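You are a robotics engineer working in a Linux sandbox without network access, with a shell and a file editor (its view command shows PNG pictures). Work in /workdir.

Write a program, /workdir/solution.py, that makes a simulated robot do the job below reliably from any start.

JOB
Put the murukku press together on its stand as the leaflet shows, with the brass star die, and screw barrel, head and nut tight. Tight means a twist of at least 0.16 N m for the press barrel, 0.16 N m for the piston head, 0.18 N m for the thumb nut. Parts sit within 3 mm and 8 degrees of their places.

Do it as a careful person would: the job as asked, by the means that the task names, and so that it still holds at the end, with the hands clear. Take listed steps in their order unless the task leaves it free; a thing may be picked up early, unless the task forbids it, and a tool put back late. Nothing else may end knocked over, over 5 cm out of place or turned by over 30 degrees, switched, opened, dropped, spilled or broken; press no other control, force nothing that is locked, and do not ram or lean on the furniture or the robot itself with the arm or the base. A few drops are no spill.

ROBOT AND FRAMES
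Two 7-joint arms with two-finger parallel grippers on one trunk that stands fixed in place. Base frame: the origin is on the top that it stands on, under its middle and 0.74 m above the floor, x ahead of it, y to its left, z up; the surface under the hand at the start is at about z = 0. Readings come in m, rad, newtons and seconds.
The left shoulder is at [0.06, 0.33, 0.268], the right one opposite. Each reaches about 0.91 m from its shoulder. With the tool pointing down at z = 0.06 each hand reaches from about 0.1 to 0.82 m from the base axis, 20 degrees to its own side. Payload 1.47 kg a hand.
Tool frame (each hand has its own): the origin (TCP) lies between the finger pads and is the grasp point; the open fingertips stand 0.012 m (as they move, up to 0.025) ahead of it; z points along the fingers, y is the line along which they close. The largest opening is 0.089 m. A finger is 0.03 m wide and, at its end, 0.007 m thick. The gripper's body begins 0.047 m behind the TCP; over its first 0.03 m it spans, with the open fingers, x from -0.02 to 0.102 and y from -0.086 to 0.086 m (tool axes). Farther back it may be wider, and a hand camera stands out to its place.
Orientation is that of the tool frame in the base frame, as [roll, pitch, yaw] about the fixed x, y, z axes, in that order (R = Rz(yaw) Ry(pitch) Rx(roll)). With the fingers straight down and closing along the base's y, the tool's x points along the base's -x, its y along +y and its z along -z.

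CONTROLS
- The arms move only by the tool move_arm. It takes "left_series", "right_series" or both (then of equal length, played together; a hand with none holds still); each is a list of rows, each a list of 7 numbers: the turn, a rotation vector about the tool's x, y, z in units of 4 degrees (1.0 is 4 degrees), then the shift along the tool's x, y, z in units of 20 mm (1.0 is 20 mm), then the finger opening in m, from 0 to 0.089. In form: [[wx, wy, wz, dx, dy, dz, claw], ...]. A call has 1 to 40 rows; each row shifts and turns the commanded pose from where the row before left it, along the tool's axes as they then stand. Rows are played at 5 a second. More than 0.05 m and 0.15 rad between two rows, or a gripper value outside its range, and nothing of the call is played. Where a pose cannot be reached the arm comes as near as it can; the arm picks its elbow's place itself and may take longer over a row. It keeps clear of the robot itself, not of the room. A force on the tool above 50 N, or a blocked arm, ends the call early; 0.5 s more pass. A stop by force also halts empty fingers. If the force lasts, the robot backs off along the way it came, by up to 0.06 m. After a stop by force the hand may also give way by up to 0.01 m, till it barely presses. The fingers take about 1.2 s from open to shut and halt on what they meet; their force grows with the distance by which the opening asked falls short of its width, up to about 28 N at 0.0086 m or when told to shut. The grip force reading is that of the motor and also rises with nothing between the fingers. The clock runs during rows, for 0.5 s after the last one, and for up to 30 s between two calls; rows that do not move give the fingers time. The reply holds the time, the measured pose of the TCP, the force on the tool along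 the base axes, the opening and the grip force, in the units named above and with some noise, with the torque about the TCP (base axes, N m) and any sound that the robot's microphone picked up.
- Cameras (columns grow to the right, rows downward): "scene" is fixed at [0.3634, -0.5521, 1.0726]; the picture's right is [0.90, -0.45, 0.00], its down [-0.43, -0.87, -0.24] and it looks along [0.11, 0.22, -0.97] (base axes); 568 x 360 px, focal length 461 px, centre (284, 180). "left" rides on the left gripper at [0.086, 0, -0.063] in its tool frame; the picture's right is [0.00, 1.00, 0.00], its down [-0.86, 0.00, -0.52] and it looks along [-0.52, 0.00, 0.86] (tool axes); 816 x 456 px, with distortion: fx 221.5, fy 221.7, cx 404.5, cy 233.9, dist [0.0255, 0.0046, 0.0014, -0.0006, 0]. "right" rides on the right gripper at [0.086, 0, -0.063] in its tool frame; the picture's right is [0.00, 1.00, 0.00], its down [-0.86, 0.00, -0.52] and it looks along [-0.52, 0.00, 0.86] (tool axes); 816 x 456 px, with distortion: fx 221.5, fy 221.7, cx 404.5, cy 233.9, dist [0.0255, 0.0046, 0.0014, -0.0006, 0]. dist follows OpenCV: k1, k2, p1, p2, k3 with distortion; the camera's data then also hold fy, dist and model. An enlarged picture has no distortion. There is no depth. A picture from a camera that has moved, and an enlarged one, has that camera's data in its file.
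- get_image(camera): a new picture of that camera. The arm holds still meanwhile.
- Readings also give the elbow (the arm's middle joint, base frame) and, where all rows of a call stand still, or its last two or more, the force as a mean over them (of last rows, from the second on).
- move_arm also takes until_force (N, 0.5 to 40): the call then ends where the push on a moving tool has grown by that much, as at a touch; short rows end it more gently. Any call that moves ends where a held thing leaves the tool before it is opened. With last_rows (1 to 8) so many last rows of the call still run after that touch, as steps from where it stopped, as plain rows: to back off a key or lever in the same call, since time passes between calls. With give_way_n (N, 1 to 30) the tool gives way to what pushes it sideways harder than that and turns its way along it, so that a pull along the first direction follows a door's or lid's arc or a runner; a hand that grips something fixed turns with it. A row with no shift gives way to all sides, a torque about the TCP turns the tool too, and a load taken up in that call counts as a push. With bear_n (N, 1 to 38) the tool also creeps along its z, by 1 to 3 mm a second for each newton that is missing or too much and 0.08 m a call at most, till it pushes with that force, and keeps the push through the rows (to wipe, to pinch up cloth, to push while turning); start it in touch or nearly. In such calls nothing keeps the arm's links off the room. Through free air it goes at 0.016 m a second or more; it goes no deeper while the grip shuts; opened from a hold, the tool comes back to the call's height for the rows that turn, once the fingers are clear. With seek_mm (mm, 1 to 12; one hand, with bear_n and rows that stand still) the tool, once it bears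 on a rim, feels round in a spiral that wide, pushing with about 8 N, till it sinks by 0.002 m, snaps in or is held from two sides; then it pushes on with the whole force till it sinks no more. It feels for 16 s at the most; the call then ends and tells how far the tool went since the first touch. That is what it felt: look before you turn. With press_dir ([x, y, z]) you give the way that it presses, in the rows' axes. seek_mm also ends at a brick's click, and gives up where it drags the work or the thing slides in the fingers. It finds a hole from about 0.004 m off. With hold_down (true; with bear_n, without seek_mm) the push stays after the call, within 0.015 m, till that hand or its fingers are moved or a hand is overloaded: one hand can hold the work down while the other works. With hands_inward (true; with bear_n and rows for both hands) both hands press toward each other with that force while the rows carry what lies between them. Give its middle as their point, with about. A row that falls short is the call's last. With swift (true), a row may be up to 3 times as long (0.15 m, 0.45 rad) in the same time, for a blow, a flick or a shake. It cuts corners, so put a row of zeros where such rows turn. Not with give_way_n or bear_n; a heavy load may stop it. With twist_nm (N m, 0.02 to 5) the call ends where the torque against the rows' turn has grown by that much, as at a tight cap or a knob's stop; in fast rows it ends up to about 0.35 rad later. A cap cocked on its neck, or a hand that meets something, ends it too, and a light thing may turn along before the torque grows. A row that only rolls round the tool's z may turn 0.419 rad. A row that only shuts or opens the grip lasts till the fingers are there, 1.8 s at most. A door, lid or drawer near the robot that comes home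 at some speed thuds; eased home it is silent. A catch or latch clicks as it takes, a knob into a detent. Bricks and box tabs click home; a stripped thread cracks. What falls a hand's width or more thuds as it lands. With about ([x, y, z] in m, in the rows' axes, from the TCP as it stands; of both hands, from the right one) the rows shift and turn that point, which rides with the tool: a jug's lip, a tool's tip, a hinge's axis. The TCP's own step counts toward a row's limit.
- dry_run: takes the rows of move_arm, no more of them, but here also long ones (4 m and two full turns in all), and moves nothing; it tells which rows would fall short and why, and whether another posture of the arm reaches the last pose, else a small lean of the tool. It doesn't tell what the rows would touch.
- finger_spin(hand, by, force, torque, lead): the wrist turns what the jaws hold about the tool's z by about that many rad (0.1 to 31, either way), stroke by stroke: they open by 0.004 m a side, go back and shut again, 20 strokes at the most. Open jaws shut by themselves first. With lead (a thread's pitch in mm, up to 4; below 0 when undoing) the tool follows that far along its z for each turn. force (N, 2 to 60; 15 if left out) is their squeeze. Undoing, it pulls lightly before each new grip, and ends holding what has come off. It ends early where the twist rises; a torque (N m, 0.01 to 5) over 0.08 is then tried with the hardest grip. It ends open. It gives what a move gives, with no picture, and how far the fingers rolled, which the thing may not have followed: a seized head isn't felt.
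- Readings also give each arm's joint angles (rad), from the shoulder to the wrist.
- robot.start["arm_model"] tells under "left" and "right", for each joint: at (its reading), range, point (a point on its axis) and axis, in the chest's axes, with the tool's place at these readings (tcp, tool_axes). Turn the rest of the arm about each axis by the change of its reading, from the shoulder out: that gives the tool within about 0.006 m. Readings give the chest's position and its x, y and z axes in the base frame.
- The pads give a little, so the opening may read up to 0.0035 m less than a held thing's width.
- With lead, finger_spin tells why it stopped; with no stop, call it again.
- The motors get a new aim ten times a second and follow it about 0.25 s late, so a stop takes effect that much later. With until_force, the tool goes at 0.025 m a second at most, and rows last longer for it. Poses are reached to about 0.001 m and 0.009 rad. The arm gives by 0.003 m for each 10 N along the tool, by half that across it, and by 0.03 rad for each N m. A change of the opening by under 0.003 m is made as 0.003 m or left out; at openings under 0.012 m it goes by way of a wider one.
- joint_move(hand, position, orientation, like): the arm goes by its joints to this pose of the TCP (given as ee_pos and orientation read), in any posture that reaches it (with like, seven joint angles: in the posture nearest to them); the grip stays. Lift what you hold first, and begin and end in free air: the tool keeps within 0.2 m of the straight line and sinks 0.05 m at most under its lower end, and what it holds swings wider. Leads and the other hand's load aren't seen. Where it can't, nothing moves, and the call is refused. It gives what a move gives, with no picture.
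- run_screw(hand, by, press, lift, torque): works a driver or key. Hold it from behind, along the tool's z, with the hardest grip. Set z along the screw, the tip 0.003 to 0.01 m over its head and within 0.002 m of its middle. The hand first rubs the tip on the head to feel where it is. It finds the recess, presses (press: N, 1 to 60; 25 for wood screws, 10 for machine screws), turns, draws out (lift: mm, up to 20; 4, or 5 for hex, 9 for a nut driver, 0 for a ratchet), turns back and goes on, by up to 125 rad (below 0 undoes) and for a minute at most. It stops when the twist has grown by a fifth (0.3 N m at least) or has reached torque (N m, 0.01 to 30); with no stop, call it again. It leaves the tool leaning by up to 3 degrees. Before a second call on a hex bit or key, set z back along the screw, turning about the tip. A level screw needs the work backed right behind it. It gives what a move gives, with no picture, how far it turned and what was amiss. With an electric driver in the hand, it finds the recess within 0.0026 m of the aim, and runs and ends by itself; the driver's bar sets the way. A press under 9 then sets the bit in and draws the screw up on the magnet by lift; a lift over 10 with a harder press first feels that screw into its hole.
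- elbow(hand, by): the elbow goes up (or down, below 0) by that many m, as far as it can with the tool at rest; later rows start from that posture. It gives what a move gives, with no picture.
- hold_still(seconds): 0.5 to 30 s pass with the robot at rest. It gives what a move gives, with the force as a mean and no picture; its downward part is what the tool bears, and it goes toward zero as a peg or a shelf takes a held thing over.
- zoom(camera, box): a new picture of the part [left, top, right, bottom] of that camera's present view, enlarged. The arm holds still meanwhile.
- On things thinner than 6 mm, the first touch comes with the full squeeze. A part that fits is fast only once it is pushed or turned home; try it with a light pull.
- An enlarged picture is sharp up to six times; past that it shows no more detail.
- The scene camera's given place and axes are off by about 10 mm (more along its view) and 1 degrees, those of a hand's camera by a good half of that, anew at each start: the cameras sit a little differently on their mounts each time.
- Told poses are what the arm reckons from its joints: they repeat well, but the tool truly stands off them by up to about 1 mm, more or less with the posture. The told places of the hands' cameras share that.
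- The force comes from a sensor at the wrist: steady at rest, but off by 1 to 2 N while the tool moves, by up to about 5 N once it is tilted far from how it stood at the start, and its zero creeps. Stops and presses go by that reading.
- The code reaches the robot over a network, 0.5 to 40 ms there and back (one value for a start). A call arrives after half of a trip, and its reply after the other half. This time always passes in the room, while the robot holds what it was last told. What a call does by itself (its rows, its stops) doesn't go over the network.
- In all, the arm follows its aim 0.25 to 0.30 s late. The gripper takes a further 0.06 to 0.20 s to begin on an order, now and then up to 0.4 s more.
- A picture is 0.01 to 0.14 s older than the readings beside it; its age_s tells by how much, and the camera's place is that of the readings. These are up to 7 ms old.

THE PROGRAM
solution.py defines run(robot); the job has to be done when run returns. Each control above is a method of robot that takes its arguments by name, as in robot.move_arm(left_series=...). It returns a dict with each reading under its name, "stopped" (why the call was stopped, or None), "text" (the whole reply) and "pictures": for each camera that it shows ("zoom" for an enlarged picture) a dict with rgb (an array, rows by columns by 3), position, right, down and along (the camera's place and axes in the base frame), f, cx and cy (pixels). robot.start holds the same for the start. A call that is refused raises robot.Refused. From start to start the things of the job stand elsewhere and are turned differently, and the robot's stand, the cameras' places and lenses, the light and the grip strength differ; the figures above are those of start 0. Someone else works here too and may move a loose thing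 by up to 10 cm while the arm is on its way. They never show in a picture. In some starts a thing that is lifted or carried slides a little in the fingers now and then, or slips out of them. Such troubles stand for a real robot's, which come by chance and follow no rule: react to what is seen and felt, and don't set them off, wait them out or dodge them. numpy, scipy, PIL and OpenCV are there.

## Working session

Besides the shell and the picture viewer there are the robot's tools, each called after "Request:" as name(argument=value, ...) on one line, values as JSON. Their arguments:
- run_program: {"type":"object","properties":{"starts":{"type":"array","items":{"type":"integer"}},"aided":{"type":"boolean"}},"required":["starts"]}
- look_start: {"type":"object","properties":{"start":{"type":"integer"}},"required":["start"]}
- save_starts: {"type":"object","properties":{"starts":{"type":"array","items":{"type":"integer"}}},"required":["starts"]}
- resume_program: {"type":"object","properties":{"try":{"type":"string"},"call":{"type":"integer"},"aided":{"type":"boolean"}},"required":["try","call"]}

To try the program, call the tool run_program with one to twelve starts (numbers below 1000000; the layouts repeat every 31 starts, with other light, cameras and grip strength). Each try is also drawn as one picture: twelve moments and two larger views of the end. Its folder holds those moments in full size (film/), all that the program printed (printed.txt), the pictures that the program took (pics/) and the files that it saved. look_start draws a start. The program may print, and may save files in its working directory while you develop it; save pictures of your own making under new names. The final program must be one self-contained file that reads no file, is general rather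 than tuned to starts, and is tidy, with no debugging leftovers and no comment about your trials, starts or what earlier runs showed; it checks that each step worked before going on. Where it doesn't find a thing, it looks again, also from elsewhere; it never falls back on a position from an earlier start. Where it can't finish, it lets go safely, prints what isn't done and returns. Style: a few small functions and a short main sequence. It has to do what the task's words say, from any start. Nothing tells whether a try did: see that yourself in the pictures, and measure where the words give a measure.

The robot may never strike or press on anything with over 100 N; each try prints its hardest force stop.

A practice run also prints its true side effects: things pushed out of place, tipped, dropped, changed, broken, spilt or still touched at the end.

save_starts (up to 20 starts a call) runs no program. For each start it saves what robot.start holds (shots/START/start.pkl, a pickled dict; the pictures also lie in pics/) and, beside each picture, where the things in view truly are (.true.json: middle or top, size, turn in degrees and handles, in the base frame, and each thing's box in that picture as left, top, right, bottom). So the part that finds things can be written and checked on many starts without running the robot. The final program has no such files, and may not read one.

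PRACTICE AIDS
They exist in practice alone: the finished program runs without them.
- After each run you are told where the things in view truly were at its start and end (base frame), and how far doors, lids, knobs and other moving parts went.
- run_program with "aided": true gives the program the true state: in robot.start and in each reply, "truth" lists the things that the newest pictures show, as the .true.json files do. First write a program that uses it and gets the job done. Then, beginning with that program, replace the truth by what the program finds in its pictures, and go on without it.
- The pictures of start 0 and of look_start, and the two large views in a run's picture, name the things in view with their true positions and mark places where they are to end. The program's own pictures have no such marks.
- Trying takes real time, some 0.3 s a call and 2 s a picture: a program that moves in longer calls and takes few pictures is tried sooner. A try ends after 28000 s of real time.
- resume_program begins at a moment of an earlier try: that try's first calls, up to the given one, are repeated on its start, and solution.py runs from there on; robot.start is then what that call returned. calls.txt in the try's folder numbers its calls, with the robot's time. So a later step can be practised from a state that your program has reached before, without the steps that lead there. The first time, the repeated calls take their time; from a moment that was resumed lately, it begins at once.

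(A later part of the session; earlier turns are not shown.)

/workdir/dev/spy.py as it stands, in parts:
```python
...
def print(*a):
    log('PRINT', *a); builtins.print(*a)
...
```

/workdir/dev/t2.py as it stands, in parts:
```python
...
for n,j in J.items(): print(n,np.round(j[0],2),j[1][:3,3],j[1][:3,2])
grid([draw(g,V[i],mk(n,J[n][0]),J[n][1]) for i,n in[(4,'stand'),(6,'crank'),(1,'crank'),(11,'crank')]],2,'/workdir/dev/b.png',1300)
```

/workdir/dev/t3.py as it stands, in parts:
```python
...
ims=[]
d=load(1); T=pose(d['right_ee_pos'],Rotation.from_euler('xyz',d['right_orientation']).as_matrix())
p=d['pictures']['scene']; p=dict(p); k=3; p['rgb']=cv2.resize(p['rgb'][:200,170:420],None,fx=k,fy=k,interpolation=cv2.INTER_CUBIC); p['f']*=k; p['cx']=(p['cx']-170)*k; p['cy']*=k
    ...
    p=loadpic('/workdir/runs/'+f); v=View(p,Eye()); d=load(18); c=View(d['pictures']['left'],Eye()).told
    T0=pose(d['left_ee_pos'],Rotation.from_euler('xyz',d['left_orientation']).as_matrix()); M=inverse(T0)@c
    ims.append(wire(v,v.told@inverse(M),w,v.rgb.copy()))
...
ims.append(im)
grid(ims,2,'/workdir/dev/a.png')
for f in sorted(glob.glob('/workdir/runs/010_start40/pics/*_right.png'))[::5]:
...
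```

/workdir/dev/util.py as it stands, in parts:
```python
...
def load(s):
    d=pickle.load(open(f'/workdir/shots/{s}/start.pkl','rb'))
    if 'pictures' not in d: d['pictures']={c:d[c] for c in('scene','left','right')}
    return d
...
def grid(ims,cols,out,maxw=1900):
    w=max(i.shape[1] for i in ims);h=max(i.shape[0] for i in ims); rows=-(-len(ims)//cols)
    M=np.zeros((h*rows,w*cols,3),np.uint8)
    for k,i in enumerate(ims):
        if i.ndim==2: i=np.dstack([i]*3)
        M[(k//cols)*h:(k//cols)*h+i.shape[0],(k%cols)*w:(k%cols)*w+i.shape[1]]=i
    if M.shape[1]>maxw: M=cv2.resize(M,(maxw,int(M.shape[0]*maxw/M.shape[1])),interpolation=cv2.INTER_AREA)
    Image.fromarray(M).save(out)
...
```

```bash
cd /workdir; cat dev/src/e_arm.py dev/src/f_world.py
```

```text
# ---------------------------------------------------------------- the arms

OPEN, SHUT = 0.089, 0.0
JOINT_ROOM = 0.3


def finger_tip(width):
    """How far the fingertips stand ahead of the TCP at this opening."""
    return math.sqrt(0.055 ** 2 - (width / 2 - 0.009) ** 2) - 0.0298


def gripper_boxes(width):
    """The gripper at this opening as boxes in the tool frame: lowest and highest corners."""
    half, tip = width / 2, finger_tip(width)
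    finger = [((-0.015, half, tip - 0.015), (0.015, half + 0.0075, tip)),
              ((-0.016, half, tip - 0.040), (0.016, half + 0.014, tip - 0.015)),
              ((-0.016, half, tip - 0.062), (0.016, half + 0.036, tip - 0.036))]
    mirrored = [((low[0], -high[1], low[2]), (high[0], -low[1], high[2])) for low, high in finger]
    body = [((-0.020, -half - 0.042, -0.095), (0.020, half + 0.042, -0.047)),
            ((-0.030, -0.058, -0.100), (0.030, 0.058, -0.060)),
            ((-0.042, -0.062, -0.170), (0.042, 0.062, -0.090)),
            ((0.068, -0.018, -0.100), (0.110, 0.018, -0.047)),
            ((0.035, -0.012, -0.135), (0.080, 0.012, -0.070)),
            ((-0.058, -0.022, -0.180), (-0.030, 0.022, -0.068)),
            ((-0.046, -0.046, -0.310), (0.046, 0.046, -0.170))]
    return np.array(finger + mirrored + body)


def gripper_corners(width):
    return [box(*limits.T) for limits in gripper_boxes(width)]


class Chain:
    """The joints of one arm. Its methods take many postures or poses at once."""

    def __init__(self, model, chest):
        self.zero, self.limits = np.array(model["at"]), np.array(model["range"])
        self.pivots = apply(chest, model["point"])
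        self.axes = np.array([chest[:3, :3] @ unit(axis) for axis in model["axis"]])
        self.tool = chest @ pose(model["tcp"], Rotation.from_matrix(np.transpose(model["tool_axes"])).as_matrix())
        self.shoulder = self.pivots[0]

    def forward(self, joints):
        """The tool's poses, and the places and axes of the joints."""
        frames, pivots, axes = np.tile(np.eye(4), (len(joints), 1, 1)), [], []
        for pivot, axis, angles in zip(self.pivots, self.axes, (joints - self.zero).T):
            pivots.append(frames[:, :3, :3] @ pivot + frames[:, :3, 3])
            axes.append(frames[:, :3, :3] @ axis)
            step = np.tile(np.eye(4), (len(joints), 1, 1))
            step[:, :3, :3] = Rotation.from_rotvec(angles[:, None] * axis).as_matrix()
            step[:, :3, 3] = pivot - step[:, :3, :3] @ pivot
            frames = frames @ step
        return frames @ self.tool, np.stack(pivots, 1), np.stack(axes, 1)

    def solve(self, goals):
        """The postures with the elbow up that reach these poses, and how far each keeps from the arm's limits."""
        joints = np.tile([0.0, 0.3, 0.0, 1.3, 0.0, 1.0, 0.0], (len(goals), 1))
        wrists = goals[:, :3, 3] - 0.27 * goals[:, :3, 2] - self.shoulder
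        ahead = bearing(self.forward(joints[:1])[0][0, :3, 3] - self.shoulder)
        joints[:, 0] = np.sign(self.axes[0, 2]) * wrap(np.arctan2(wrists[:, 1], wrists[:, 0]) - ahead)
        frames, _, axes = self.forward(joints)
        twist = Rotation.from_matrix(goals[:, :3, :3] @ frames[:, :3, :3].transpose(0, 2, 1)).as_quat()
        joints[:, 6] = wrap(2 * np.arctan2((twist[:, :3] * axes[:, 6]).sum(1), twist[:, 3]))
        for _ in range(25):
            frames, pivots, axes = self.forward(joints)
            turns = Rotation.from_matrix(goals[:, :3, :3] @ frames[:, :3, :3].transpose(0, 2, 1)).as_rotvec()
            miss = np.c_[goals[:, :3, 3] - frames[:, :3, 3], 0.2 * turns]
            slopes = np.concatenate([np.cross(axes, frames[:, None, :3, 3] - pivots), 0.2 * axes], 2)
            weighted = slopes * np.array([1, 1, 0.2, 1, 0.5, 1, 1])[:, None]
            damped = slopes.transpose(0, 2, 1) @ weighted + 2e-4 * np.eye(6)
            step = (weighted @ np.linalg.solve(damped, miss[..., None]))[..., 0]
            joints += step / np.maximum(1, np.abs(step).max(1) / 0.4)[:, None]
        joints[:, 6] = wrap(joints[:, 6])
        room = np.minimum(joints - self.limits[:, 0], self.limits[:, 1] - joints).min(1)
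        stretch = np.linalg.norm(pivots[:, 5] - self.shoulder, axis=1)
        room = np.minimum(room, JOINT_ROOM + 20 * (0.635 - stretch))
        return joints, np.where(np.linalg.norm(miss, axis=1) < 1 * MM, room, -1.0)

    def limbs(self, joints):
        """Points along the upper arm and the forearm."""
        pivots = self.forward(joints)[1]
        return np.concatenate([np.linspace(pivots[:, a], pivots[:, b], 6, axis=1) for a, b in ((1, 3), (3, 5))], 1)


class Arm:
    """One arm with its gripper and camera. It tracks the commanded pose (aim), to which the rows add."""

    def __init__(self, robot, side):
        self.robot, self.side, self.eye = robot, side, Eye()
        chest = pose(robot.start["chest position"], np.transpose(robot.start["chest axes"]))
        self.chain = Chain(robot.start["arm_model"][side], chest)
        self.read(robot.start)
        self.aim, self.claw = self.pose, OPEN
        self.lens = robot.start["pictures"][side]
        self.mount = inverse(self.pose) @ View(self.lens, self.eye).told
        self.load = self.hold = None

    def read(self, reply):
        reading = {key[len(self.side) + 1:]: value for key, value in reply.items() if key.startswith(self.side)}
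        self.pose = pose(reading["ee_pos"], Rotation.from_euler("xyz", reading["orientation"]).as_matrix())
        self.joints, self.width = np.array(reading["joint angles"]), reading["gripper_width"]
        self.force, self.torque = np.array(reading["ft_force"]), np.array(reading["torque"])
        return reply

    def skill(self, name, **options):
        reply = self.read(getattr(self.robot, name)(hand=self.side, **options))
        self.aim = self.pose
        return reply

    def rows(self, goals, stride=0.04, angle=0.13):
        rows, frame = [], self.aim
        for goal in goals:
            shift, spin = goal[:3, 3] - frame[:3, 3], turn_vector(frame[:3, :3].T @ goal[:3, :3])
            count = max(1, math.ceil(max(np.linalg.norm(shift) / stride, np.linalg.norm(spin) / angle)))
            for index in range(count):
                axes = frame[:3, :3] @ turn(spin * index / count)
                row = [*np.degrees(spin / count) / 4, *axes.T @ shift / count / 0.02, self.claw]
                rows.append([float(number) for number in row])
            frame = goal
        return rows

    def play(self, rows, **options):
        return self.read(self.robot.move_arm(**{self.side + "_series": rows}, **options))

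    def off(self, frame):
        """How far the tool is from a pose, counting a radian as 0.1 m."""
        miss = change(self.pose, frame)
        return np.linalg.norm(miss[:3]) + 0.1 * np.linalg.norm(miss[3:])

    def move(self, *goals, stride=0.04, **options):
        """Goes through the poses; tells why it was stopped, if it was."""
        rows = self.rows(goals, stride)
        for first in range(0, len(rows), 40):
            stopped = self.play(rows[first:first + 40], **options)["stopped"]
            if stopped:
                self.aim = self.pose
                return stopped
        self.aim = goals[-1]
        return None

    def go(self, *goals, stride=0.04):
        """Goes through free air, and makes sure that it has arrived."""
        for _ in range(3):
            stopped = self.move(*goals, stride=stride)
            if stopped:
                raise Trouble(f"the {self.side} arm was stopped: {stopped}")
            miss = self.off(goals[-1])
            if miss < 2 * MM:
                return
            self.aim, goals = self.pose, goals[-1:]
            if miss > 0.04:
                break
        if miss > 4 * MM:
            raise Trouble(f"the {self.side} arm fell short")

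    def can_go(self, goals):
        rows = self.rows(goals, stride=0.3, angle=1.0)
        return "would fall short" not in self.robot.dry_run(**{self.side + "_series": rows})["text"]

    def grip(self, claw):
        self.claw = float(np.clip(claw, SHUT, OPEN))
        self.play(self.rows([self.aim]))

    def rest(self, seconds=0.5):
        self.read(self.robot.hold_still(seconds=seconds))
        return self.force

    def own_parts(self):
        return [apply(self.pose, 1.03 * corners) for corners in gripper_corners(self.width)[:7]]

    def look(self):
        return View(self.robot.get_image(camera=self.side)["pictures"][self.side], self.eye, self.own_parts())

    def zoom(self, place, radius):
        """An enlarged view of the ball of this radius round a place."""
        height, width = self.lens["rgb"].shape[:2]
        local = apply(inverse(self.pose @ self.mount @ self.eye.error), place)
        middle = np.array([self.lens["cx"], self.lens["cy"]]) + self.lens["f"] * local[:2] / local[2]
        half = np.clip(self.lens["f"] * radius * np.linalg.norm(local) / local[2] ** 2, height / 12, height / 2)
        half = half * np.array([width / height, 1])
        middle = np.clip(middle, half, (width, height) - half)
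        corners = [int(number) for number in (*(middle - half), *(middle + half))]
        picture = self.robot.zoom(camera=self.side, box=corners)["pictures"]["zoom"]
        return View(picture, self.eye, self.own_parts())


# ---------------------------------------------------------------- the room and the ways through it

FAR = 0.04
MAST = [lathe((52, 0), (52, 90)), MM * box((-140, 85), (-28, 28), (80, 125)),
        MM * np.vstack([box((-25, 25), (-22, 22), [120]), box((-250, -200), (-22, 22), [900])])]


class World:
    """All that is known of the workplace."""

    def __init__(self, robot):
        self.things = make_things()
        self.arms = [Arm(robot, side) for side in ("left", "right")]
        columns = [lathe((66, 0), (66, 300)) + arm.chain.shoulder * (1, 1, 0) for arm in self.arms]
        self.robot_parts = MAST + columns
        self.fixed = np.vstack([skin(corners, 0.012) for corners in self.robot_parts])
        self.boards = np.zeros((0, 3))
        self.walls = np.zeros((0, 4))
        self.leaflet = None

    def other(self, arm):
        return self.arms[arm is self.arms[0]]

    def located(self, but=()):
        return [thing for thing in self.things.values() if thing.pose is not None and thing not in but]

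    def obstacles(self, but=()):
        return np.vstack([self.fixed, self.boards] + [apply(thing.pose, thing.skin) for thing in self.located(but)])

    def inside_walls(self, points):
        return (points @ self.walls[:, :3].T + self.walls[:, 3]).min(-1, initial=1.0)

    def clearance(self, frames, boxes, points, corners=None):
        """The least distance of the boxes, carried through these poses, to the points, the table and the walls."""
        if corners is None:
            corners = np.vstack([box(*limits.T) for limits in boxes])
        low, high, least = boxes[:, 0].min(0) - FAR, boxes[:, 1].max(0) + FAR, FAR
        for frame in frames:
            local, placed = apply(inverse(frame), points), apply(frame, corners)
            near = local[((local > low) & (local < high)).all(1)]
            least = min(least, box_distance(near, boxes), placed[:, 2].min(), self.inside_walls(placed).min() - 0.02)
        return least

    def reaches(self, arm, frames):
        """For each tool pose, whether the arm gets there at ease, clear of walls, leaflet and the other arm."""
        joints, room = arm.chain.solve(np.array(frames))
        limbs, other = arm.chain.limbs(joints), self.other(arm)
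        taken = np.vstack([other.chain.limbs(other.joints[None])[0],
                           np.linspace(other.pose[:3, 3], apply(other.pose, -0.3 * Z), 6)])
        wrists = np.array([apply(frame, np.outer((0.1, 0.2, 0.3), -Z)) for frame in frames])
        clear = cKDTree(taken).query(np.concatenate([limbs, wrists], 1))[0].min(1) > 0.15
        clear &= self.inside_walls(limbs[:, 3:]).min(1) > 0.08
        if self.leaflet is not None:
            clear &= cKDTree(apply(self.leaflet.pose, self.leaflet.skin)).query(limbs)[0].min(1) > 0.08
        return clear & (room > JOINT_ROOM)


def between(start, goal, stride=0.02):
    step = change(start, goal)
    count = max(1, math.ceil(max(np.linalg.norm(step[:3]) / stride, np.linalg.norm(step[3:]) / (6 * stride))))
    return [nudge(start, step * (index + 1) / count) for index in range(count)]


def routes(arm, goal):
    """Ways to the goal, the lowest first: up, across with the wrist turning the way that its joint allows, down."""
    start, end = arm.aim, arm.chain.solve(goal[None])[0][0]
    count = 2 + int(max(np.abs(end - arm.joints).max() / 0.35, gap(start, goal) / 0.08))
    arc = arm.chain.forward(np.linspace(arm.joints, end, count))[0]
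    line = np.linspace(start[:3, 3], goal[:3, 3], count)
    for height in (0.0, 0.1, 0.14, 0.18, 0.22, 0.27, 0.32, 0.38, 0.44):
        if height == 0 or height > line[:, 2].min():
            for bend in (0.0, 1.0, -1.0):
                places = line + bend * (arc[:, :3, 3] - line) * (1, 1, 0)
                places[:, 2] = np.maximum(places[:, 2], height)
                axes = [start[:3, :3], *arc[1:-1, :3, :3], goal[:3, :3]]
                yield [pose(*stop) for stop in zip(places, axes)] + [goal]


def route_is_free(world, arm, route, margin):
    frames = [frame for pair in zip([arm.aim] + route, route) for frame in between(*pair)]
    points = world.obstacles(but=[arm.load])
    bodies = [(np.eye(4), gripper_boxes(max(arm.width, arm.claw)), None)]
    if arm.load:
        bounds = np.array([(corners.min(0), corners.max(0)) for _, corners in arm.load.pieces])
        bodies.append((arm.hold, bounds, arm.load.corners))
    for offset, boxes, corners in bodies:
        at_ends = world.clearance([arm.aim @ offset, route[-1] @ offset], boxes, points, corners)
        for frame in frames[::-1]:
            near_end = min(gap(frame, arm.aim), gap(frame, route[-1])) < 2 * margin
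            needed = min(margin, at_ends - 2 * MM) if near_end else margin
            if world.clearance([frame @ offset], boxes, points, corners) < needed:
                return False
    return True


def travel(world, arm, goal, margin=0.015):
    """Moves the hand, with what it holds, to a pose in free air."""
    for route in routes(arm, goal):
        if route_is_free(world, arm, route, margin) and arm.can_go(route):
            arm.go(*route, stride=0.03 if arm.load else 0.045)
            return
    raise Trouble(f"no free way for the {arm.side} arm")
```

```bash
cd /workdir; cat dev/src/h_grasp.py dev/spy.py dev/x0.py dev/build.py dev/lg.sh dev/util.py
```

```text
# ---------------------------------------------------------------- taking things up and setting them down

YAWS = np.radians(np.arange(0, 360, 15))
STANDOFF = 0.07


class Grasp:
    """A way to hold a thing: the tool's pose in the thing's frame, the width there, the opening to come with."""

    def __init__(self, tool, width, cost=0.0):
        self.tool, self.width, self.cost = tool, width, cost
        self.opening = min(OPEN, width + 0.016)


def backed(frame, distance):
    return shifted(frame, -distance * frame[:3, 2])


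def top_grasps(thing):
    _, low, _, width = thing.waists[0]
    yaws = (0, math.pi) if thing.name == "crank" else YAWS
    return [Grasp(from_above((0, 0, low + finger_tip(width)), yaw), width) for yaw in yaws]


def slanted_grasps(thing):
    """Grasps across a waist, from every side from which the hand comes down no flatter than 60 degrees."""
    grasps = []
    for (x, low, high, width), yaw, pitch in itertools.product(thing.waists, YAWS, np.radians(range(-180, 180, 10))):
        axes = turn(yaw * Z) @ turn(pitch * Y) @ DOWN
        _, across, along = thing.pose[2, :3] @ axes
        if along < -0.5:
            for depth in MM * np.array([10, 6, 3, 0]):
                place = np.array([x, 0, (low + high) / 2]) + (depth - finger_tip(width)) * axes[:, 2]
                cost = math.acos(-along) ** 2 + 3 * across ** 2 + 0.8 * (1 - depth / 0.01) ** 2
                grasps.append(Grasp(pose(place, axes), width, cost))
    return grasps


def fits_round(thing, grasp):
    """Whether the hand touches the thing with its pads alone."""
    return box_distance(apply(inverse(grasp.tool), thing.skin), gripper_boxes(grasp.width + 4 * MM)) > 0.5 * MM


def room_at(world, frame, grasp, points):
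    """The hand's clearance as it comes to, or leaves, a thing that has this pose."""
    tool = frame @ grasp.tool
    way = [backed(tool, distance) for distance in (0, 0.02, 0.045, STANDOFF)]
    return min(world.clearance(way, gripper_boxes(grasp.opening), points),
               world.clearance(way[:1], gripper_boxes(grasp.width), points))


def reachable(world, arm, tools):
    return world.reaches(arm, tools) & world.reaches(arm, [backed(tool, STANDOFF) for tool in tools])


def free_spots(world, thing):
    """Bare places on the table with room round them, those on the way to the stand first."""
    points = world.obstacles(but=[thing])
    room = cKDTree(points[:, :2]).query(world.bare[:, :2])[0]
    spots = world.bare[room > thing.radius / 2 + 0.04]
    detour = sum(np.linalg.norm(spots - end.centre * (1, 1, 0), axis=1) for end in (thing, world.things["stand"]))
    order, chosen = np.argsort(detour - 2 * np.minimum(room[room > thing.radius / 2 + 0.04], 0.12)), []
    for spot in spots[order]:
        if all(np.linalg.norm(spot - other) > 0.05 for other in chosen):
            chosen.append(spot)
    return chosen[:25]


def plan_setting_up(world, thing):
    """An arm, a grasp and a pose on the table with which to set a thing upright."""
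    points, spots = world.obstacles(but=[thing]), free_spots(world, thing)
    options = []
    grasps = [grasp for grasp in slanted_grasps(thing) if grasp.tool[2, 2] < -0.3]
    for arm in world.arms:
        fine = reachable(world, arm, [thing.pose @ grasp.tool for grasp in grasps])
        options += [(grasp.cost + math.acos(-grasp.tool[2, 2]) ** 2, arm, grasp) for grasp, ok in zip(grasps, fine) if ok]
    for _, arm, grasp in sorted(options, key=lambda option: option[0]):
        if fits_round(thing, grasp) and room_at(world, thing.pose, grasp, points) > 2 * MM:
            ends = [pose(spot, turn(yaw * Z)) for spot in spots for yaw in YAWS[::2]]
            tools = [end @ grasp.tool for end in ends]
            for end, ok in zip(ends, reachable(world, arm, tools)):
                if ok and room_at(world, end, grasp, points) > 8 * MM:
                    return arm, grasp, end
    raise Trouble(f"no way to set the {thing.name} upright")


def pick(world, arm, thing, grasp):
    arm.claw = grasp.opening
    travel(world, arm, backed(thing.pose @ grasp.tool, STANDOFF))
    last_look(world, arm, thing)
    tool = thing.pose @ grasp.tool
    arm.go(backed(tool, 0.04))
    if arm.move(tool, stride=0.004, until_force=6):
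        arm.go(backed(tool, STANDOFF))
        raise Trouble(f"the fingers met something on their way to the {thing.name}")
    arm.grip(SHUT)
    if not -4.5 * MM < arm.width - grasp.width < 2 * MM:
        arm.grip(grasp.opening)
        arm.go(backed(tool, STANDOFF))
        raise Trouble(f"the fingers missed the {thing.name}")
    arm.load, arm.hold = thing, inverse(grasp.tool)
    arm.go(shifted(tool, 0.04 * Z), stride=0.01)


def lower(arm, tool, force=4.0, beyond=0.006):
    """Lowers the hand till what it holds touches; tells how far above the tool pose that was."""
    if not arm.move(shifted(tool, 0.005 * Z), stride=0.004, until_force=force):
        arm.move(shifted(tool, -beyond * Z), stride=0.001, until_force=force)
    return arm.pose[2, 3] - tool[2, 3]


def release(arm, opening):
    thing, arm.load = arm.load, None
    thing.pose = arm.pose @ arm.hold
    arm.grip(opening)
    arm.go(backed(arm.aim, STANDOFF), stride=0.015)


def set_up(world, thing):
    arm, grasp, end = plan_setting_up(world, thing)
    pick(world, arm, thing, grasp)
    travel(world, arm, shifted(end @ inverse(arm.hold), 0.03 * Z))
    look_in_hand(world, arm)
    arm.go(shifted(end @ inverse(arm.hold), 0.02 * Z))
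    lower(arm, end @ inverse(arm.hold))
    release(arm, grasp.opening)


# ---- development harness
import builtins, time as _time, pickle as _pickle
np.set_printoptions(precision=4, suppress=True, linewidth=200)
_log = open('log.txt', 'w')
def log(*a):
    builtins.print(*a, file=_log); _log.flush()
def print(*a):
    log('PRINT', *a); builtins.print(*a)
NAMES = {'stand':'press stand','ring':'die ring','die':'star die','barrel':'press barrel','head':'piston head','crank':'crank','washer':'washer','nut':'thumb nut','steel die':'sev die','copper die':'ribbon die','leaflet':'murukku press leaflet'}
TRUTH = {}
class Spy:
    def __init__(s, robot):
        s._r, s.start, s.Refused, s.n = robot, robot.start, robot.Refused, 0
        s.pics = 0; s.last = 'right'
        for t in robot.start.get('truth', []): TRUTH[t['name']] = t
    def __getattr__(s, name):
        def call(**k):
            t0 = _time.time(); s.n += 1
            try: r = getattr(s._r, name)(**k)
            except s._r.Refused as e:
                log('  #%d %s REFUSED %s' % (s.n, name, e)); raise
            for t in r.get('truth', []): TRUTH[t['name']] = t
            side = k.get('hand') or k.get('camera') or ('left' if 'left_series' in k else 'right' if 'right_series' in k else None)
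            opts = {a.replace('left_series', 'n').replace('right_series', 'n'): (len(b) if 'series' in a else np.round(b, 4).tolist() if isinstance(b, (float, list)) else b) for a, b in k.items() if a not in ('hand', 'camera')}
            extra = [l for l in r['text'].split('\n') if l and not l.startswith(('left_', 'right_', 'chest', 'time', 'truth'))]
            if name in ('zoom', 'get_image'):
                s.pics += 1; log('  #%d %s %s pic%d' % (s.n, name, side, s.pics))
            elif name == 'dry_run':
                if 'would fall short' in r['text']: log('  #%d dry %s %.300s' % (s.n, side, r['text'].replace('\n', ' ')))
            else:
                side = side or getattr(s, 'last', 'right'); s.last = side
                o = r[side + '_orientation']; R = Rotation.from_euler('xyz', o).as_matrix()
                log('  #%d %s %s %s t=%.0f p=%s tilt=%.1f yaw=%.0f f=%s tq=%s w=%.4f g=%.0f q=%s %s' % (s.n, name[:6], side[0], opts, r['time'], np.array(r[side + '_ee_pos']), np.degrees(np.arccos(min(1, -R[2, 2]))), np.degrees(np.arctan2(-R[1, 1] * 0 - R[0, 1], R[1, 1])), np.round(r[side + '_ft_force'], 1), np.round(r[side + '_torque'], 2), r[side + '_gripper_width'], r[side + '_gripper_force'], np.round(r[side + '_joint angles'], 1), ' | '.join(e for e in extra if 'joints allow' not in e).replace('the force on the tool changed by as much as was asked','FORCE')[:700]))
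            return r
        return call
def tell(*names):
    for n in names:
        t = TRUTH.get(NAMES.get(n, n))
        if t: log('   TRUTH', n, t['centre'], 'yaw', t['yaw'], 'tilt', t['tilt'], t['foot_top_z'], {k: v for k, v in t.items() if k not in ('name', 'centre', 'yaw', 'tilt', 'foot_top_z', 'size', 'box')} or '')


def truth_world(robot):
    world = World(robot)
    robot.get_image(camera='scene')
    for name, thing in world.things.items():
        t = TRUTH.get(NAMES[name])
        if t: thing.pose = pose(t['centre'], turn(math.radians(t['yaw']) * Z)) @ pose(-thing.middle)
    pts = []
    for b in ('die board', 'crank board'):
        t = TRUTH[b]; xs, ys = [np.linspace(-v / 2, v / 2, 41) for v in t['size'][:2]]
        pts.append(apply(pose(t['centre'][:2] + [0], turn(math.radians(t['yaw']) * Z)), box(xs, ys, [0.012])))
    world.boards = np.vstack(pts)
    t = TRUTH['murukku press leaflet']
    world.leaflet = Thing('leaflet', [('paper', MM * np.vstack([box((-210, 210), (-96.5, 96.5), [0]), box((-210, 210), (45, 96.5), [265])]))])
    world.leaflet.pose = pose(t['centre'][:2] + [0], turn(math.radians(t['yaw']) * Z))
    world.leaflet.skin = skin(world.leaflet.corners, 0.012)
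    world.fixed = np.vstack([world.fixed, apply(world.leaflet.pose, world.leaflet.skin)])
    n = -world.leaflet.pose[:3, 1]
    world.walls = np.array([[*n, -n @ apply(world.leaflet.pose, [0, 0.12, 0])]])
    world.bare = apply(world.leaflet.pose, box(np.arange(-0.5, 0.5, 0.01), np.arange(-0.5, -0.1, 0.01), [0]))
    return world

def orbit(world, arm, thing, yaws, height=0.13):
    views = []
    for yaw in yaws:
        c = thing.centre
        travel(world, arm, from_above((c[0], c[1], height), bearing(c - arm.chain.shoulder) + math.pi + yaw))
        views.append(arm.zoom(c, thing.radius + 0.02))
    return views

def calibrate(world, arm):
    stand = world.things['stand']; c = stand.centre; views = []
    for yaw, off, h in ((-1.6, 0.03, 0.16), (-0.6, -0.03, 0.1), (0.6, 0.04, 0.18), (1.6, -0.04, 0.1)):
        travel(world, arm, from_above((c[0] + off, c[1] + abs(off) - 0.04, h), bearing(c - arm.chain.shoulder) + math.pi + yaw))
        views.append(arm.zoom(c, 0.09))
    m = fit_mounting(arm.eye, stand, views)
    log('calib', m, change(np.eye(4), arm.eye.error), stand.pose[:3, 3]); tell('stand')

def lying(world, arm, thing):
    views = orbit(world, arm, thing, (-0.9, 0.9)); c = thing.centre; best = (0, None)
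    tilt = math.radians(TRUTH[NAMES[thing.name]]['tilt'])
    for az in np.radians(np.arange(0, 360, 20)):
        start = pose(c, turn(az * Z) @ turn(tilt * Y)) @ pose(-thing.middle)
        frame, match = fit(thing, start, views, others=world.located([thing]))
        if match > best[0]: best = (match, frame)
    thing.pose = best[1]
    log('lying', thing.name, best[0], thing.centre, thing.pose[:3, 2]); tell(thing.name)

def last_look(world, arm, thing): pass
def look_in_hand(world, arm): arm.zoom(apply(arm.pose @ arm.hold, arm.load.middle), 0.07)

def from_truth(world, robot, name):
    robot.get_image(camera='scene'); tell(name)
    thing = world.things[name]; t = TRUTH[NAMES[name]]
    thing.pose = pose(t['centre'], turn(math.radians(t['yaw']) * Z)) @ pose(-thing.middle)

def take(world, arm, thing):
    points = world.obstacles([thing]); grasps = top_grasps(thing)
    ok = reachable(world, arm, [thing.pose @ g.tool for g in grasps])
    out = bearing(thing.centre - arm.chain.shoulder) + math.pi
    g = max((g for g, o in zip(grasps, ok) if o), key=lambda g: min(room_at(world, thing.pose, g, points), 0.006) - 0.001 * abs(wrap(bearing((thing.pose @ g.tool)[:3, 1]) - math.pi / 2 - out)))
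    pick(world, arm, thing, g); return g

def over(world, arm, z, rel=0.0):
    s = world.things['stand'].pose[:3, 3]
    tool = from_above((s[0], s[1], z - arm.hold[2, 3] * -1), bearing(s - arm.chain.shoulder) + math.pi + rel)
    travel(world, arm, shifted(tool, 0.03 * Z)); return tool

def resumed(robot, start, eye=None):

    old = _pickle.load(open('/workdir/shots/%d/start.pkl' % start, 'rb'))
    now = dict(robot.start); robot.start = old
    import json
    for c in ('left', 'right', 'scene'):
        for t in json.load(open('/workdir/shots/%d/pics/000_%s.true.json' % (start, c)))['things']: TRUTH.setdefault(t['name'], t)
    robot.get_image(camera='right')
    world = truth_world(robot)
    r = robot.hold_still(seconds=0.5)
    for arm in world.arms: arm.read(r); arm.aim = arm.pose; arm.claw = min(OPEN, arm.width)
    if eye is not None: world.arms[1].eye.error = pose(eye[:3], turn(eye[3:]))
    return world

def yaws(*n): log('      yaws', [(k, TRUTH[NAMES[k]]['yaw'], TRUTH[NAMES[k]]['foot_top_z'][0]) for k in n])
import sys,glob,os
# usage: build.py letters [extra files...]
letters=sys.argv[1]
out=''.join(open(f).read() for f in sorted(glob.glob('/workdir/dev/src/*.py')) if letters=='all' or os.path.basename(f)[0] in letters)
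for f in sys.argv[2:]: out+=open('/workdir/dev/'+f).read()
compile(out,'solution.py','exec')
open('/workdir/solution.py','w').write(out); print(len(out.split('\n')),'lines')
#!/bin/bash
# usage: lg.sh [run] [from-pattern] [width]
d=${1:-$(ls /workdir/runs | tail -1)}; [ "$d" = - ] && d=$(ls /workdir/runs | tail -1)
sed -n "/${2:-.}/,\$p" /workdir/runs/$d*/log.txt | sed 's/ q=\[[^]]*\]//; s/; the commanded pose now lies on the row.s line, as far along as the tool got//; s/move_a /mv /; s/  */ /g' | grep -v -e ' zoom ' -e ' get_image ' | cut -c1-${3:-900}
import json,pickle,numpy as np,cv2,sys,os
from PIL import Image
sys.path.insert(0,'/workdir/dev')
np.set_printoptions(precision=4,suppress=True,linewidth=160)
def load(s):
    d=pickle.load(open(f'/workdir/shots/{s}/start.pkl','rb'))
    if 'pictures' not in d: d['pictures']={c:d[c] for c in('scene','left','right')}
    return d
def true(s):
    T={}
    for ss in {s,s%31,s%31+31}:
      for c in ['scene','left','right']:
        f=f'/workdir/shots/{ss}/pics/000_{c}.true.json'
        if os.path.exists(f):
            for t in json.load(open(f))['things']: T[t['name']]=t
    return T
def proj(pic,P):
    d=np.asarray(P)-pic['position']; z=d@pic['along']
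    x=(d@pic['right'])/z; y=(d@pic['down'])/z
    if 'dist' in pic:
        k1,k2,p1,p2,_=pic['dist']; r=x*x+y*y; g=1+k1*r+k2*r*r
        x,y=x*g+2*p1*x*y+p2*(r+2*x*x),y*g+p1*(r+2*y*y)+2*p2*x*y
    return np.stack([pic['cx']+pic['f']*x,pic['cy']+pic.get('fy',pic['f'])*y],-1)
def loadpic(path):
    d=json.load(open(path.replace('.png','.json')))
    d={k:(np.array(v) if isinstance(v,list) else v) for k,v in d.items()}
    d['rgb']=np.array(Image.open(path).convert('RGB')); return d
def grid(ims,cols,out,maxw=1900):
    w=max(i.shape[1] for i in ims);h=max(i.shape[0] for i in ims); rows=-(-len(ims)//cols)
    M=np.zeros((h*rows,w*cols,3),np.uint8)
    for k,i in enumerate(ims):
        if i.ndim==2: i=np.dstack([i]*3)
        M[(k//cols)*h:(k//cols)*h+i.shape[0],(k%cols)*w:(k%cols)*w+i.shape[1]]=i
    if M.shape[1]>maxw: M=cv2.resize(M,(maxw,int(M.shape[0]*maxw/M.shape[1])),interpolation=cv2.INTER_AREA)
    Image.fromarray(M).save(out)
import glob
def src(files='abcd'):
    g={}
    for f in sorted(glob.glob('/workdir/dev/src/*.py')):
        if os.path.basename(f)[0] in files: exec(compile(open(f).read(),f,'exec'),g)
    return g
def draw(g,view,thing,frame,im=None,col=(0,255,0)):
    if im is None: im=view.rgb.copy()
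    for c,P,uv,n in g['outline'](view,thing,frame,colours=('brass','wood','steel')):
        for u,v in uv:
            if abs(u)<5000 and abs(v)<5000: cv2.circle(im,(int(round(u)),int(round(v))),1,col,-1)
    return im
```

```bash
cd /workdir; cat dev/x1.py dev/x2.py; cat dev/tab2.py; python dev/tab2.py | cut -c1-260; ls shots | tr '\n' ' '; ls runs | tr '\n' ' '
```

```text
def run(robot):
    robot = Spy(robot)
    world = truth_world(robot); L, R = world.arms; T = world.things
    L.go(shifted(L.aim, 0.08 * Z), from_above((0.3, 0.2, 0.55), 0))
    calibrate(world, R)
    lying(world, R, T['head']); lying(world, R, T['barrel'])
    for name in ('ring', 'die'):
        T[name].pose[2, 3] = 0.012 if name == 'ring' else 0.021
        T[name].pose, m = fit(T[name], T[name].pose, orbit(world, R, T[name], (-0.9, 0.9)), RESTING); log(name, m, T[name].pose[:3, 3]); tell(name)
    g = take(world, R, T['ring']); tool = over(world, R, 0.017); log('ring', lower(R, tool)); release(R, g.opening)
    robot.get_image(camera='scene'); tell('ring', 'stand')
    g = take(world, R, T['die']); tool = over(world, R, 0.036); log('die', lower(R, tool, 3)); look_in_hand(world, R); release(R, g.opening)
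    R.zoom(T['ring'].centre, 0.05); tell('ring', 'die')
    set_up(world, T['barrel']); R.zoom(T['barrel'].centre, 0.08); tell('barrel'); log(T['barrel'].centre)
    T['barrel'].pose, m = fit(T['barrel'], pose(T['barrel'].pose[:3, 3] * (1, 1, 0)), orbit(world, R, T['barrel'], (-0.9, 0.9), 0.18), RESTING); log(m, T['barrel'].centre)
    set_up(world, T['head']); R.zoom(T['head'].centre, 0.08); tell('head'); log(T['head'].centre)
    T['head'].pose, m = fit(T['head'], pose(T['head'].pose[:3, 3] * (1, 1, 0)), orbit(world, R, T['head'], (-0.9, 0.9), 0.2), RESTING); log(m, T['head'].centre)
    g = take(world, R, T['barrel']); tool = over(world, R, 0.033); log('barrel', lower(R, tool, 4, 0.012))
    R.zoom(T['ring'].centre, 0.08); tell('ring', 'barrel', 'stand')
    R.skill('finger_spin', by=12, force=20, torque=0.22, lead=2.0)
    R.zoom(T['ring'].centre, 0.08); tell('ring', 'barrel', 'stand')
    _pickle.dump({n: t.pose for n, t in T.items()}, open('state.pkl', 'wb'))

def hand_points(frame, width):
    return apply(frame, np.vstack([skin(c, 0.008) for c in gripper_corners(width)]))

def run(robot):
    robot = Spy(robot)
    world = resumed(robot, 28, [-0.0007,-0.0062,-0.006,0.0003,0.0057,0.0005]); L, R = world.arms; T = world.things
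    robot.get_image(camera='right'); tell('head', 'crank', 'nut')
    S = np.array(TRUTH['piston head']['centre']) * (1, 1, 0)
    for n, z in (('stand', 0), ('ring', 0.017), ('barrel', 0.0226), ('head', 0.035), ('crank', 0.142), ('washer', 0.154), ('nut', 0.157)):
        T[n].pose = pose(S + z * Z, turn(math.radians(TRUTH['crank']['yaw']) * Z))
    T['die'].pose = None
    R.go(shifted(R.aim, 0.12 * Z))
    points = world.obstacles()
    best = []
    for az, pitch, z in itertools.product(YAWS, np.radians([-90, -85, -80, 80, 70, 60]), (0.075, 0.085, 0.095)):
        axes = turn(az * Z) @ turn(pitch * Y) @ DOWN
        best.append(pose(S + z * Z + (0.01 - finger_tip(0.05)) * axes[:, 2], axes))
    joints, room = L.chain.solve(np.array(best)); _, room2 = L.chain.solve(np.array([backed(b, 0.07) for b in best]))
    opts = []
    for b, r, q in zip(best, np.minimum(room, room2), joints):
        if r > JOINT_ROOM:
            c = world.clearance([backed(b, d) for d in (0, 0.03, 0.07)], gripper_boxes(0.08), points)
            if c > 0.005: opts.append((c, r, b, q)); log(round(c, 4), round(r, 2), b[:3, 2].round(2), b[2, 0].round(2), b[2, 3].round(3), q.round(1))
    c, r, b, q = max(opts, key=lambda o: min(o[0], 0.01) + 0.005 * o[1] - 0.05 * o[2][2, 3])
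    L.claw = 0.08
    travel(world, L, backed(b, 0.07))
    L.move(b, stride=0.004, until_force=5); L.grip(SHUT)
    other = hand_points(b, 0.05); c = S + 0.1865 * Z
    for yaw in YAWS: log('  yaw', round(math.degrees(yaw)), world.clearance([from_above(c, yaw)], gripper_boxes(0.042), other), robot.dry_run(right_series=R.rows([from_above(c, yaw)], 0.3, 1.0))['text'][:100].replace('\n', ' '))
    yaw = bearing(b[:3, 2]) + math.pi + 0.6
    R.claw = 0.042
    travel(world, R, from_above(c + 0.06 * Z, yaw)); R.go(from_above(c, yaw)); robot.get_image(camera='scene')
    for stroke in range(5):
        R.grip(SHUT)
        for k in range(5):
            R.move(from_above(c, yaw - 0.25 * (k + 1))); yaws('nut', 'head', 'ring')
        R.grip(0.042); R.go(from_above(c, yaw)); c[2] -= 0.0001
import sys,json,pickle,numpy as np
names=['press stand','die ring','star die','press barrel','piston head','crank','washer','thumb nut','murukku press leaflet']
for s in (map(int,sys.argv[1:]) if len(sys.argv)>1 else range(31)):
    T={}
    for c in ['scene','left','right']:
        for t in json.load(open(f'shots/{s}/pics/000_{c}.true.json'))['things']: T[t['name']]=t
    o='%2d '%s
    for n in names:
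        if n in T:
            t=T[n]; c=t['centre']
            if n in('press stand','star die','washer'): o+='|%4d %4d'%(c[0]*1000,c[1]*1000)
            elif n.startswith('mur'): o+='|%4d %4d y%4d'%(c[0]*1000,c[1]*1000,t['yaw'])
            else: o+='|%4d %4d %2d t%3d'%(c[0]*1000,c[1]*1000,c[2]*1000,t['tilt'])
        else: o+='| ?'
    print(o)
print(names)
 0 | 472 -208| 360  -40 20 t  0| 232  -73| 219   60 37 t 90| 618 -278 30 t 93| 739 -366 35 t  0| 690 -493| 844 -463  7 t  0| 624  -35 y -42
 1 | 342  236| 612  237 20 t  0| 583  345| 721  255 34 t 78| 208  -97 40 t 84| 177    3 35 t  0| 127  -87| 119 -163 13 t 60| 569  -46 y-135
 2 | 173  -45| 325  302 20 t  0| 236  347| 349  430 37 t 90| 371 -266 40 t 84| 241 -268 35 t  0| 260 -340| 307 -182 19 t  0| 534  -14 y -91
 3 | 329  222| 457  600 16 t 18| 315  470| 390  484 37 t 90| 346 -183 38 t 74| 320  -65 35 t  0| 245 -113| 317 -274  7 t  0| 580  221 y -90
 4 | 188   13| 304  222 20 t  0| 217  343| 297  420 37 t 90| 317 -304 40 t 84| 245 -198 35 t  0| 239 -340| 309 -402 10 t 33| 542   29 y -93
 5 | 277  -88| 409  215 20 t  0| 261  240| 337  347 37 t 90| 263 -289 40 t 84| 337 -444 35 t  0| 212 -432| 315 -530  7 t  0| 525 -117 y -92
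 6 | 485 -232| 321  -28 20 t  0| 211  -50| 278   82 37 t 90| 697 -409 40 t 84| 640 -312 10 t 88| 683 -519| 602 -431 19 t  0| 577  -11 y -46
 7 | 424 -292| 371  -70 20 t  0| 211  -79| 212   60 37 t 90| 729 -413 40 t 84| 593 -463 35 t  0| 656 -532| 774 -586  7 t  0| 616  -87 y -44
 8 | 431 -338| 201   46 20 t  0| 190 -110| 379 -144 34 t101| 653 -407 40 t 84| 834 -521 31 t 11| 705 -559| 644 -486 19 t  0| 597  -44 y -42
 9 | 248  -73| 390  264 20 t  0| 271  329| 386  402 37 t 90| 352 -260 40 t 84| 275 -236 35 t  0| 267 -353| 325 -476  7 t  0| 582   22 y -88
10 | 298  -96| 405  268 20 t  0| 270  299| 400  380 37 t 90| 409 -322 40 t 84| 433 -478 30 t 11| 295 -413| 400 -241 19 t  0| 578   45 y -90
11 | 330  184| 549  240 18 t 21| 540  403| 662  366 37 t 90| 364  108 28 t 83| 156   71 35 t  0|  85  -71| 100 -181  7 t  0| 535  -17 y-137
12 | 413 -102| 515  237 17 t 20| 354  259| 462  346 37 t 90| 453 -319 40 t 84| 355 -291 35 t  0| 352 -450| 408 -475 19 t  0| 641  -42 y -89
13 | 202  -45| 283  224 20 t  0| 215  220| 390  211 33 t100| 354 -128 28 t 84| 183 -237 35 t  0| ?| 280 -423 19 t  0| 496  -18 y -91
14 | 200  -46| 285  203 18 t 21| 193  331| 300  414 37 t 90| 363 -229 38 t 74| 366 -402 35 t  0| 228 -364| 292 -432  7 t  0| 518   97 y -84
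15 | 176  -30| 311  315 20 t  0| 232  324| 373  405 37 t 90| 399 -266 40 t 84| 218 -222 35 t  0| 254 -343| 280 -387 19 t  0| 539   25 y -89
16 | 182  -19| 321  182 19 t 25| 208  293| 327  374 37 t 90| 249 -114 28 t 84| 336 -310 35 t  0| 261 -367| 347 -424  7 t  0| 547   24 y -89
17 | 325  230| 346  382 20 t  0| 253  475| 350  559 37 t 90| 276  -91 38 t 74| 358 -289 23 t  0| 297 -209| 373 -154 19 t  0| 590  181 y -93
18 | 296  214| 459  483 20 t  0| 310  473| 435  567 37 t 90| 440  -29 38 t 74| 305  -53 35 t  0| 299 -189| 368 -242 19 t  0| 587  158 y -91
19 | 484 -339| 357 -128 20 t  0| 219 -142| 251  -19 37 t 90| 836 -492 30 t 93| 565 -473 35 t  0| 704 -543| 713 -464 19 t  0| 667 -104 y -46
20 | 314  121| 515  338 20 t  0| 519  425| 629  342 37 t 90| 264  -68 40 t 84| 130  -84 35 t  0|  81  -66| 127 -183 19 t  0| 534  -10 y-135
21 | 410 -227| 313  -47 20 t  0| 173  -11| 273   99 37 t 90| 534 -374 40 t 84| 727 -477 35 t  0| 630 -490| 692 -379 19 t  0| 584  -29 y -46
22 | 191  -25| 355  268 20 t  0| 206  276| 290  379 37 t 90| 327 -220 30 t 93| ?| ?| 186 -321 19 t  0| 494  -61 y -91
23 | 175  -19| 314  272 20 t  0| 232  311| 348  426 37 t 90| 325 -303 40 t 84| 250 -219 35 t  0| 241 -341| 315 -398 12 t 47| 536  -40 y -86
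24 | 401  203| 450  405 18 t 21| 365  536| 512  590 37 t 90| 405 -203 30 t 93| 337 -202 31 t 12| 322 -130| 376 -123 19 t  0| 634  274 y -91
25 | 190  -44| 314  228 20 t  0| 248  351| 357  420 37 t 90| 383 -278 38 t 74| 238 -173 39 t 27| 236 -340| 318 -377 19 t  0| 529   19 y -91
26 | 410 -198| 372  -72 20 t  0| 222  -51| 340   17 37 t 90| 668 -389 40 t 84| 755 -470 35 t  0| 665 -507| 616 -322 13 t 59| 653  -65 y -44
27 | 448 -182| 319   43 20 t  0| 231  -33| 243  105 37 t 90| 736 -342 40 t 84| 591 -401 35 t  0| 700 -497| 769 -469 19 t  0| 579   31 y -45
28 | 416 -150| 297    3 20 t  0| 152   39| 265  115 37 t 90| 591 -251 40 t 84| 741 -429 23 t  0| 636 -410| 645 -331 19 t  0| 570   46 y -44
29 | 477 -246| 402  -16 18 t 22| 230    0| 297  135 37 t 90| 708 -376 40 t 84| 656 -312 35 t  0| 711 -483| 822 -398 19 t  0| 676  -51 y -47
30 | 464 -219| 357   85 20 t  0| 240   -1| 293  148 37 t 90| 668 -334 40 t 84| 597 -377 35 t  0| 655 -462| 767 -417 19 t  0| 647  -32 y -45
['press stand', 'die ring', 'star die', 'press barrel', 'piston head', 'crank', 'washer', 'thumb nut', 'murukku press leaflet']
0 1 10 1000 11 12 13 14 15 16 17 18 19 2 20 21 22 23 24 25 26 27 28 29 3 30 31 32 37 4 5 6 62 7 8 9 002_start1 004_start1 005_start18 006_start18 007_start18 008_start18 010_start40 011_start28 012_start28 013_start28 014_start28 015_start28 016_start28 017_start28 018_start28 019_start28 020_start28 021_start28 022_start28 
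```

View /workdir/start0/pics/000_scene.png

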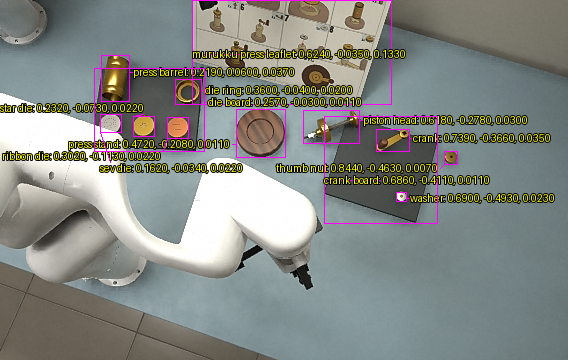

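View /workdir/start0/pics/000_right.png

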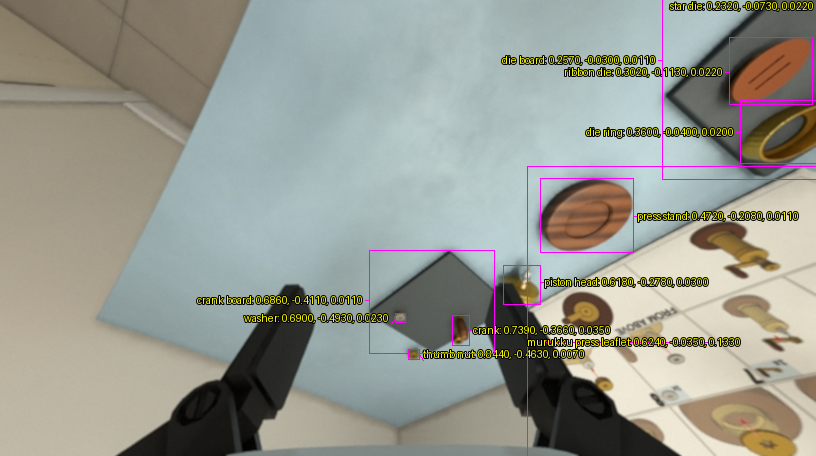

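```bash
cd /workdir; cat > dev/t6.py <<'E'
from util import *
ims=[]
for s in range(31):
    d=load(s); p=d['pictures']['scene']
    im=p['rgb'].copy(); cv2.putText(im,str(s),(5,30),0,1,(255,0,0),2); ims.append(im)
    print(s,np.round(p['position'],2),np.round(p['along'],2),np.round(p['right'],2),round(p['f']),np.round(d['left_ee_pos'],2),np.round(d['right_ee_pos'],2), np.round(d['left_orientation'][2],1), np.round(d['right_orientation'][2],1))
grid(ims[:16],4,'dev/a.png',2000); grid(ims[16:],4,'dev/b.png',2000)
E
python dev/t6.py
```

```text
0 [ 0.36 -0.55  1.07] [ 0.11  0.22 -0.97] [ 0.9  -0.45  0.  ] 461 [ 0.46 -0.01  0.33] [ 0.4  -0.49  0.25] 3.1 3.1
1 [0.36 0.98 0.64] [ 0.08 -0.86 -0.51] [-1.   -0.09  0.  ] 494 [0.39 0.44 0.35] [ 0.46 -0.    0.3 ] -3.1 -3.1
2 [-0.18  0.04  1.16] [ 0.38  0.01 -0.93] [ 0.04 -1.    0.  ] 494 [0.46 0.08 0.25] [ 0.26 -0.67  0.28] 3.1 -3.1
3 [0.01 0.85 0.86] [ 0.32 -0.6  -0.73] [-0.88 -0.47  0.  ] 479 [0.39 0.35 0.33] [ 0.39 -0.05  0.28] 3.1 3.1
4 [-0.16  0.01  1.03] [ 0.42  0.02 -0.91] [ 0.05 -1.    0.  ] 494 [0.46 0.08 0.25] [ 0.38 -0.26  0.31] -3.1 3.1
5 [0.03 0.82 0.45] [ 0.39 -0.84 -0.37] [-0.91 -0.42  0.  ] 494 [ 0.46 -0.01  0.33] [ 0.2  -0.71  0.3 ] -3.1 -3.1
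6 [ 0.2  -0.73  1.33] [ 0.18  0.31 -0.93] [ 0.86 -0.5   0.  ] 494 [ 0.45 -0.09  0.3 ] [ 0.33 -0.4   0.35] -3.1 3.1
7 [ 0.67 -0.9   0.88] [-0.21  0.56 -0.8 ] [0.93 0.36 0.  ] 370 [ 0.39 -0.04  0.32] [ 0.4  -0.53  0.33] -3.1 3.1
8 [ 0.44 -0.66  1.08] [ 0.05  0.27 -0.96] [ 0.98 -0.2   0.  ] 396 [ 0.38 -0.07  0.33] [ 0.39 -0.51  0.35] -3.1 3.1
9 [ 0.04 -0.3   1.08] [ 0.26  0.24 -0.93] [ 0.68 -0.73  0.  ] 468 [0.39 0.06 0.31] [ 0.33 -0.32  0.35] -3.1 3.1
10 [-0.03 -0.05  1.11] [ 0.32  0.   -0.95] [ 0.01 -1.    0.  ] 494 [0.46 0.01 0.33] [ 0.47 -0.41  0.3 ] -3.1 -3.1
11 [-0.41 -0.01  0.7 ] [ 0.73  0.19 -0.66] [ 0.26 -0.97  0.  ] 477 [0.46 0.44 0.25] [0.46 0.01 0.3 ] -3.1 3.1
12 [ 0.03 -0.06  1.06] [ 0.3  -0.03 -0.95] [-0.12 -0.99  0.  ] 494 [0.46 0.03 0.27] [ 0.37 -0.28  0.32] 3.1 3.1
13 [-0.03  0.14  0.99] [ 0.26 -0.27 -0.93] [-0.73 -0.68  0.  ] 288 [0.49 0.   0.33] [ 0.43 -0.45  0.34] -3.1 -3.1
14 [-0.11  0.11  1.05] [ 0.33 -0.11 -0.94] [-0.32 -0.95  0.  ] 387 [0.38 0.08 0.29] [ 0.45 -0.39  0.26] -3.1 -3.1
15 [ 0.01 -0.16  1.09] [ 0.24  0.14 -0.96] [ 0.5  -0.87  0.  ] 494 [0.46 0.01 0.25] [ 0.39 -0.26  0.33] 3.1 3.1
16 [-0.27 -0.14  1.36] [ 0.38  0.07 -0.92] [ 0.19 -0.98  0.  ] 494 [0.38 0.08 0.34] [ 0.35 -0.31  0.35] -3.1 3.1
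17 [-0.02  0.15  1.09] [ 0.32 -0.09 -0.94] [-0.26 -0.97  0.  ] 494 [0.44 0.5  0.27] [ 0.39 -0.04  0.32] 3.1 3.1
18 [0.04 0.01 1.07] [ 0.22  0.09 -0.97] [ 0.37 -0.93  0.  ] 443 [0.4  0.49 0.3 ] [ 0.46 -0.02  0.34] 3.1 -3.1
19 [ 0.35 -0.69  1.03] [ 0.17  0.31 -0.93] [ 0.88 -0.47  0.  ] 487 [ 0.46 -0.02  0.3 ] [ 0.36 -0.55  0.33] 3.1 -3.1
20 [0.1  0.36 1.04] [ 0.21 -0.17 -0.96] [-0.63 -0.78  0.  ] 494 [0.43 0.45 0.33] [ 0.39 -0.06  0.3 ] 3.1 3.1
21 [ 0.47 -0.99  0.74] [-0.01  0.76 -0.64] [1.   0.01 0.  ] 494 [ 0.46 -0.01  0.31] [ 0.38 -0.45  0.34] 3.1 3.1
22 [-0.09 -0.01  0.77] [ 0.45 -0.05 -0.89] [-0.11 -0.99  0.  ] 293 [0.5  0.06 0.34] [ 0.49 -0.39  0.28] -3.1 3.1
23 [-0.03  0.08  1.12] [ 0.25 -0.1  -0.96] [-0.38 -0.92  0.  ] 494 [0.39 0.06 0.34] [ 0.44 -0.42  0.28] 3.1 3.1
24 [-0.05  1.05  0.41] [ 0.53 -0.8  -0.29] [-0.83 -0.55  0.  ] 494 [0.36 0.29 0.33] [ 0.54 -0.03  0.32] 3.1 -3.1
25 [ 0.   -0.11  1.08] [ 0.22  0.07 -0.97] [ 0.31 -0.95  0.  ] 493 [0.39 0.05 0.31] [ 0.37 -0.28  0.3 ] 3.1 3.1
26 [ 0.23 -0.36  1.03] [ 0.27  0.03 -0.96] [ 0.13 -0.99  0.  ] 494 [ 0.38 -0.07  0.3 ] [ 0.39 -0.45  0.27] -3.1 3.1
27 [ 0.36 -0.51  1.06] [ 0.11  0.21 -0.97] [ 0.89 -0.46  0.  ] 424 [ 0.49 -0.01  0.33] [ 0.42 -0.48  0.32] 3.1 3.1
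28 [ 0.31 -0.56  1.02] [ 0.1   0.32 -0.94] [ 0.96 -0.29  0.  ] 430 [0.46 0.02 0.33] [ 0.45 -0.46  0.26] -3.1 3.1
29 [ 0.12 -0.57  1.37] [ 0.26  0.24 -0.93] [ 0.68 -0.73  0.  ] 494 [ 0.46 -0.08  0.27] [ 0.44 -0.47  0.24] -3.1 3.1
30 [ 0.64 -0.87  0.8 ] [-0.13  0.68 -0.72] [0.98 0.19 0.  ] 445 [ 0.46 -0.02  0.28] [ 0.4  -0.5   0.28] 3.1 3.1
```

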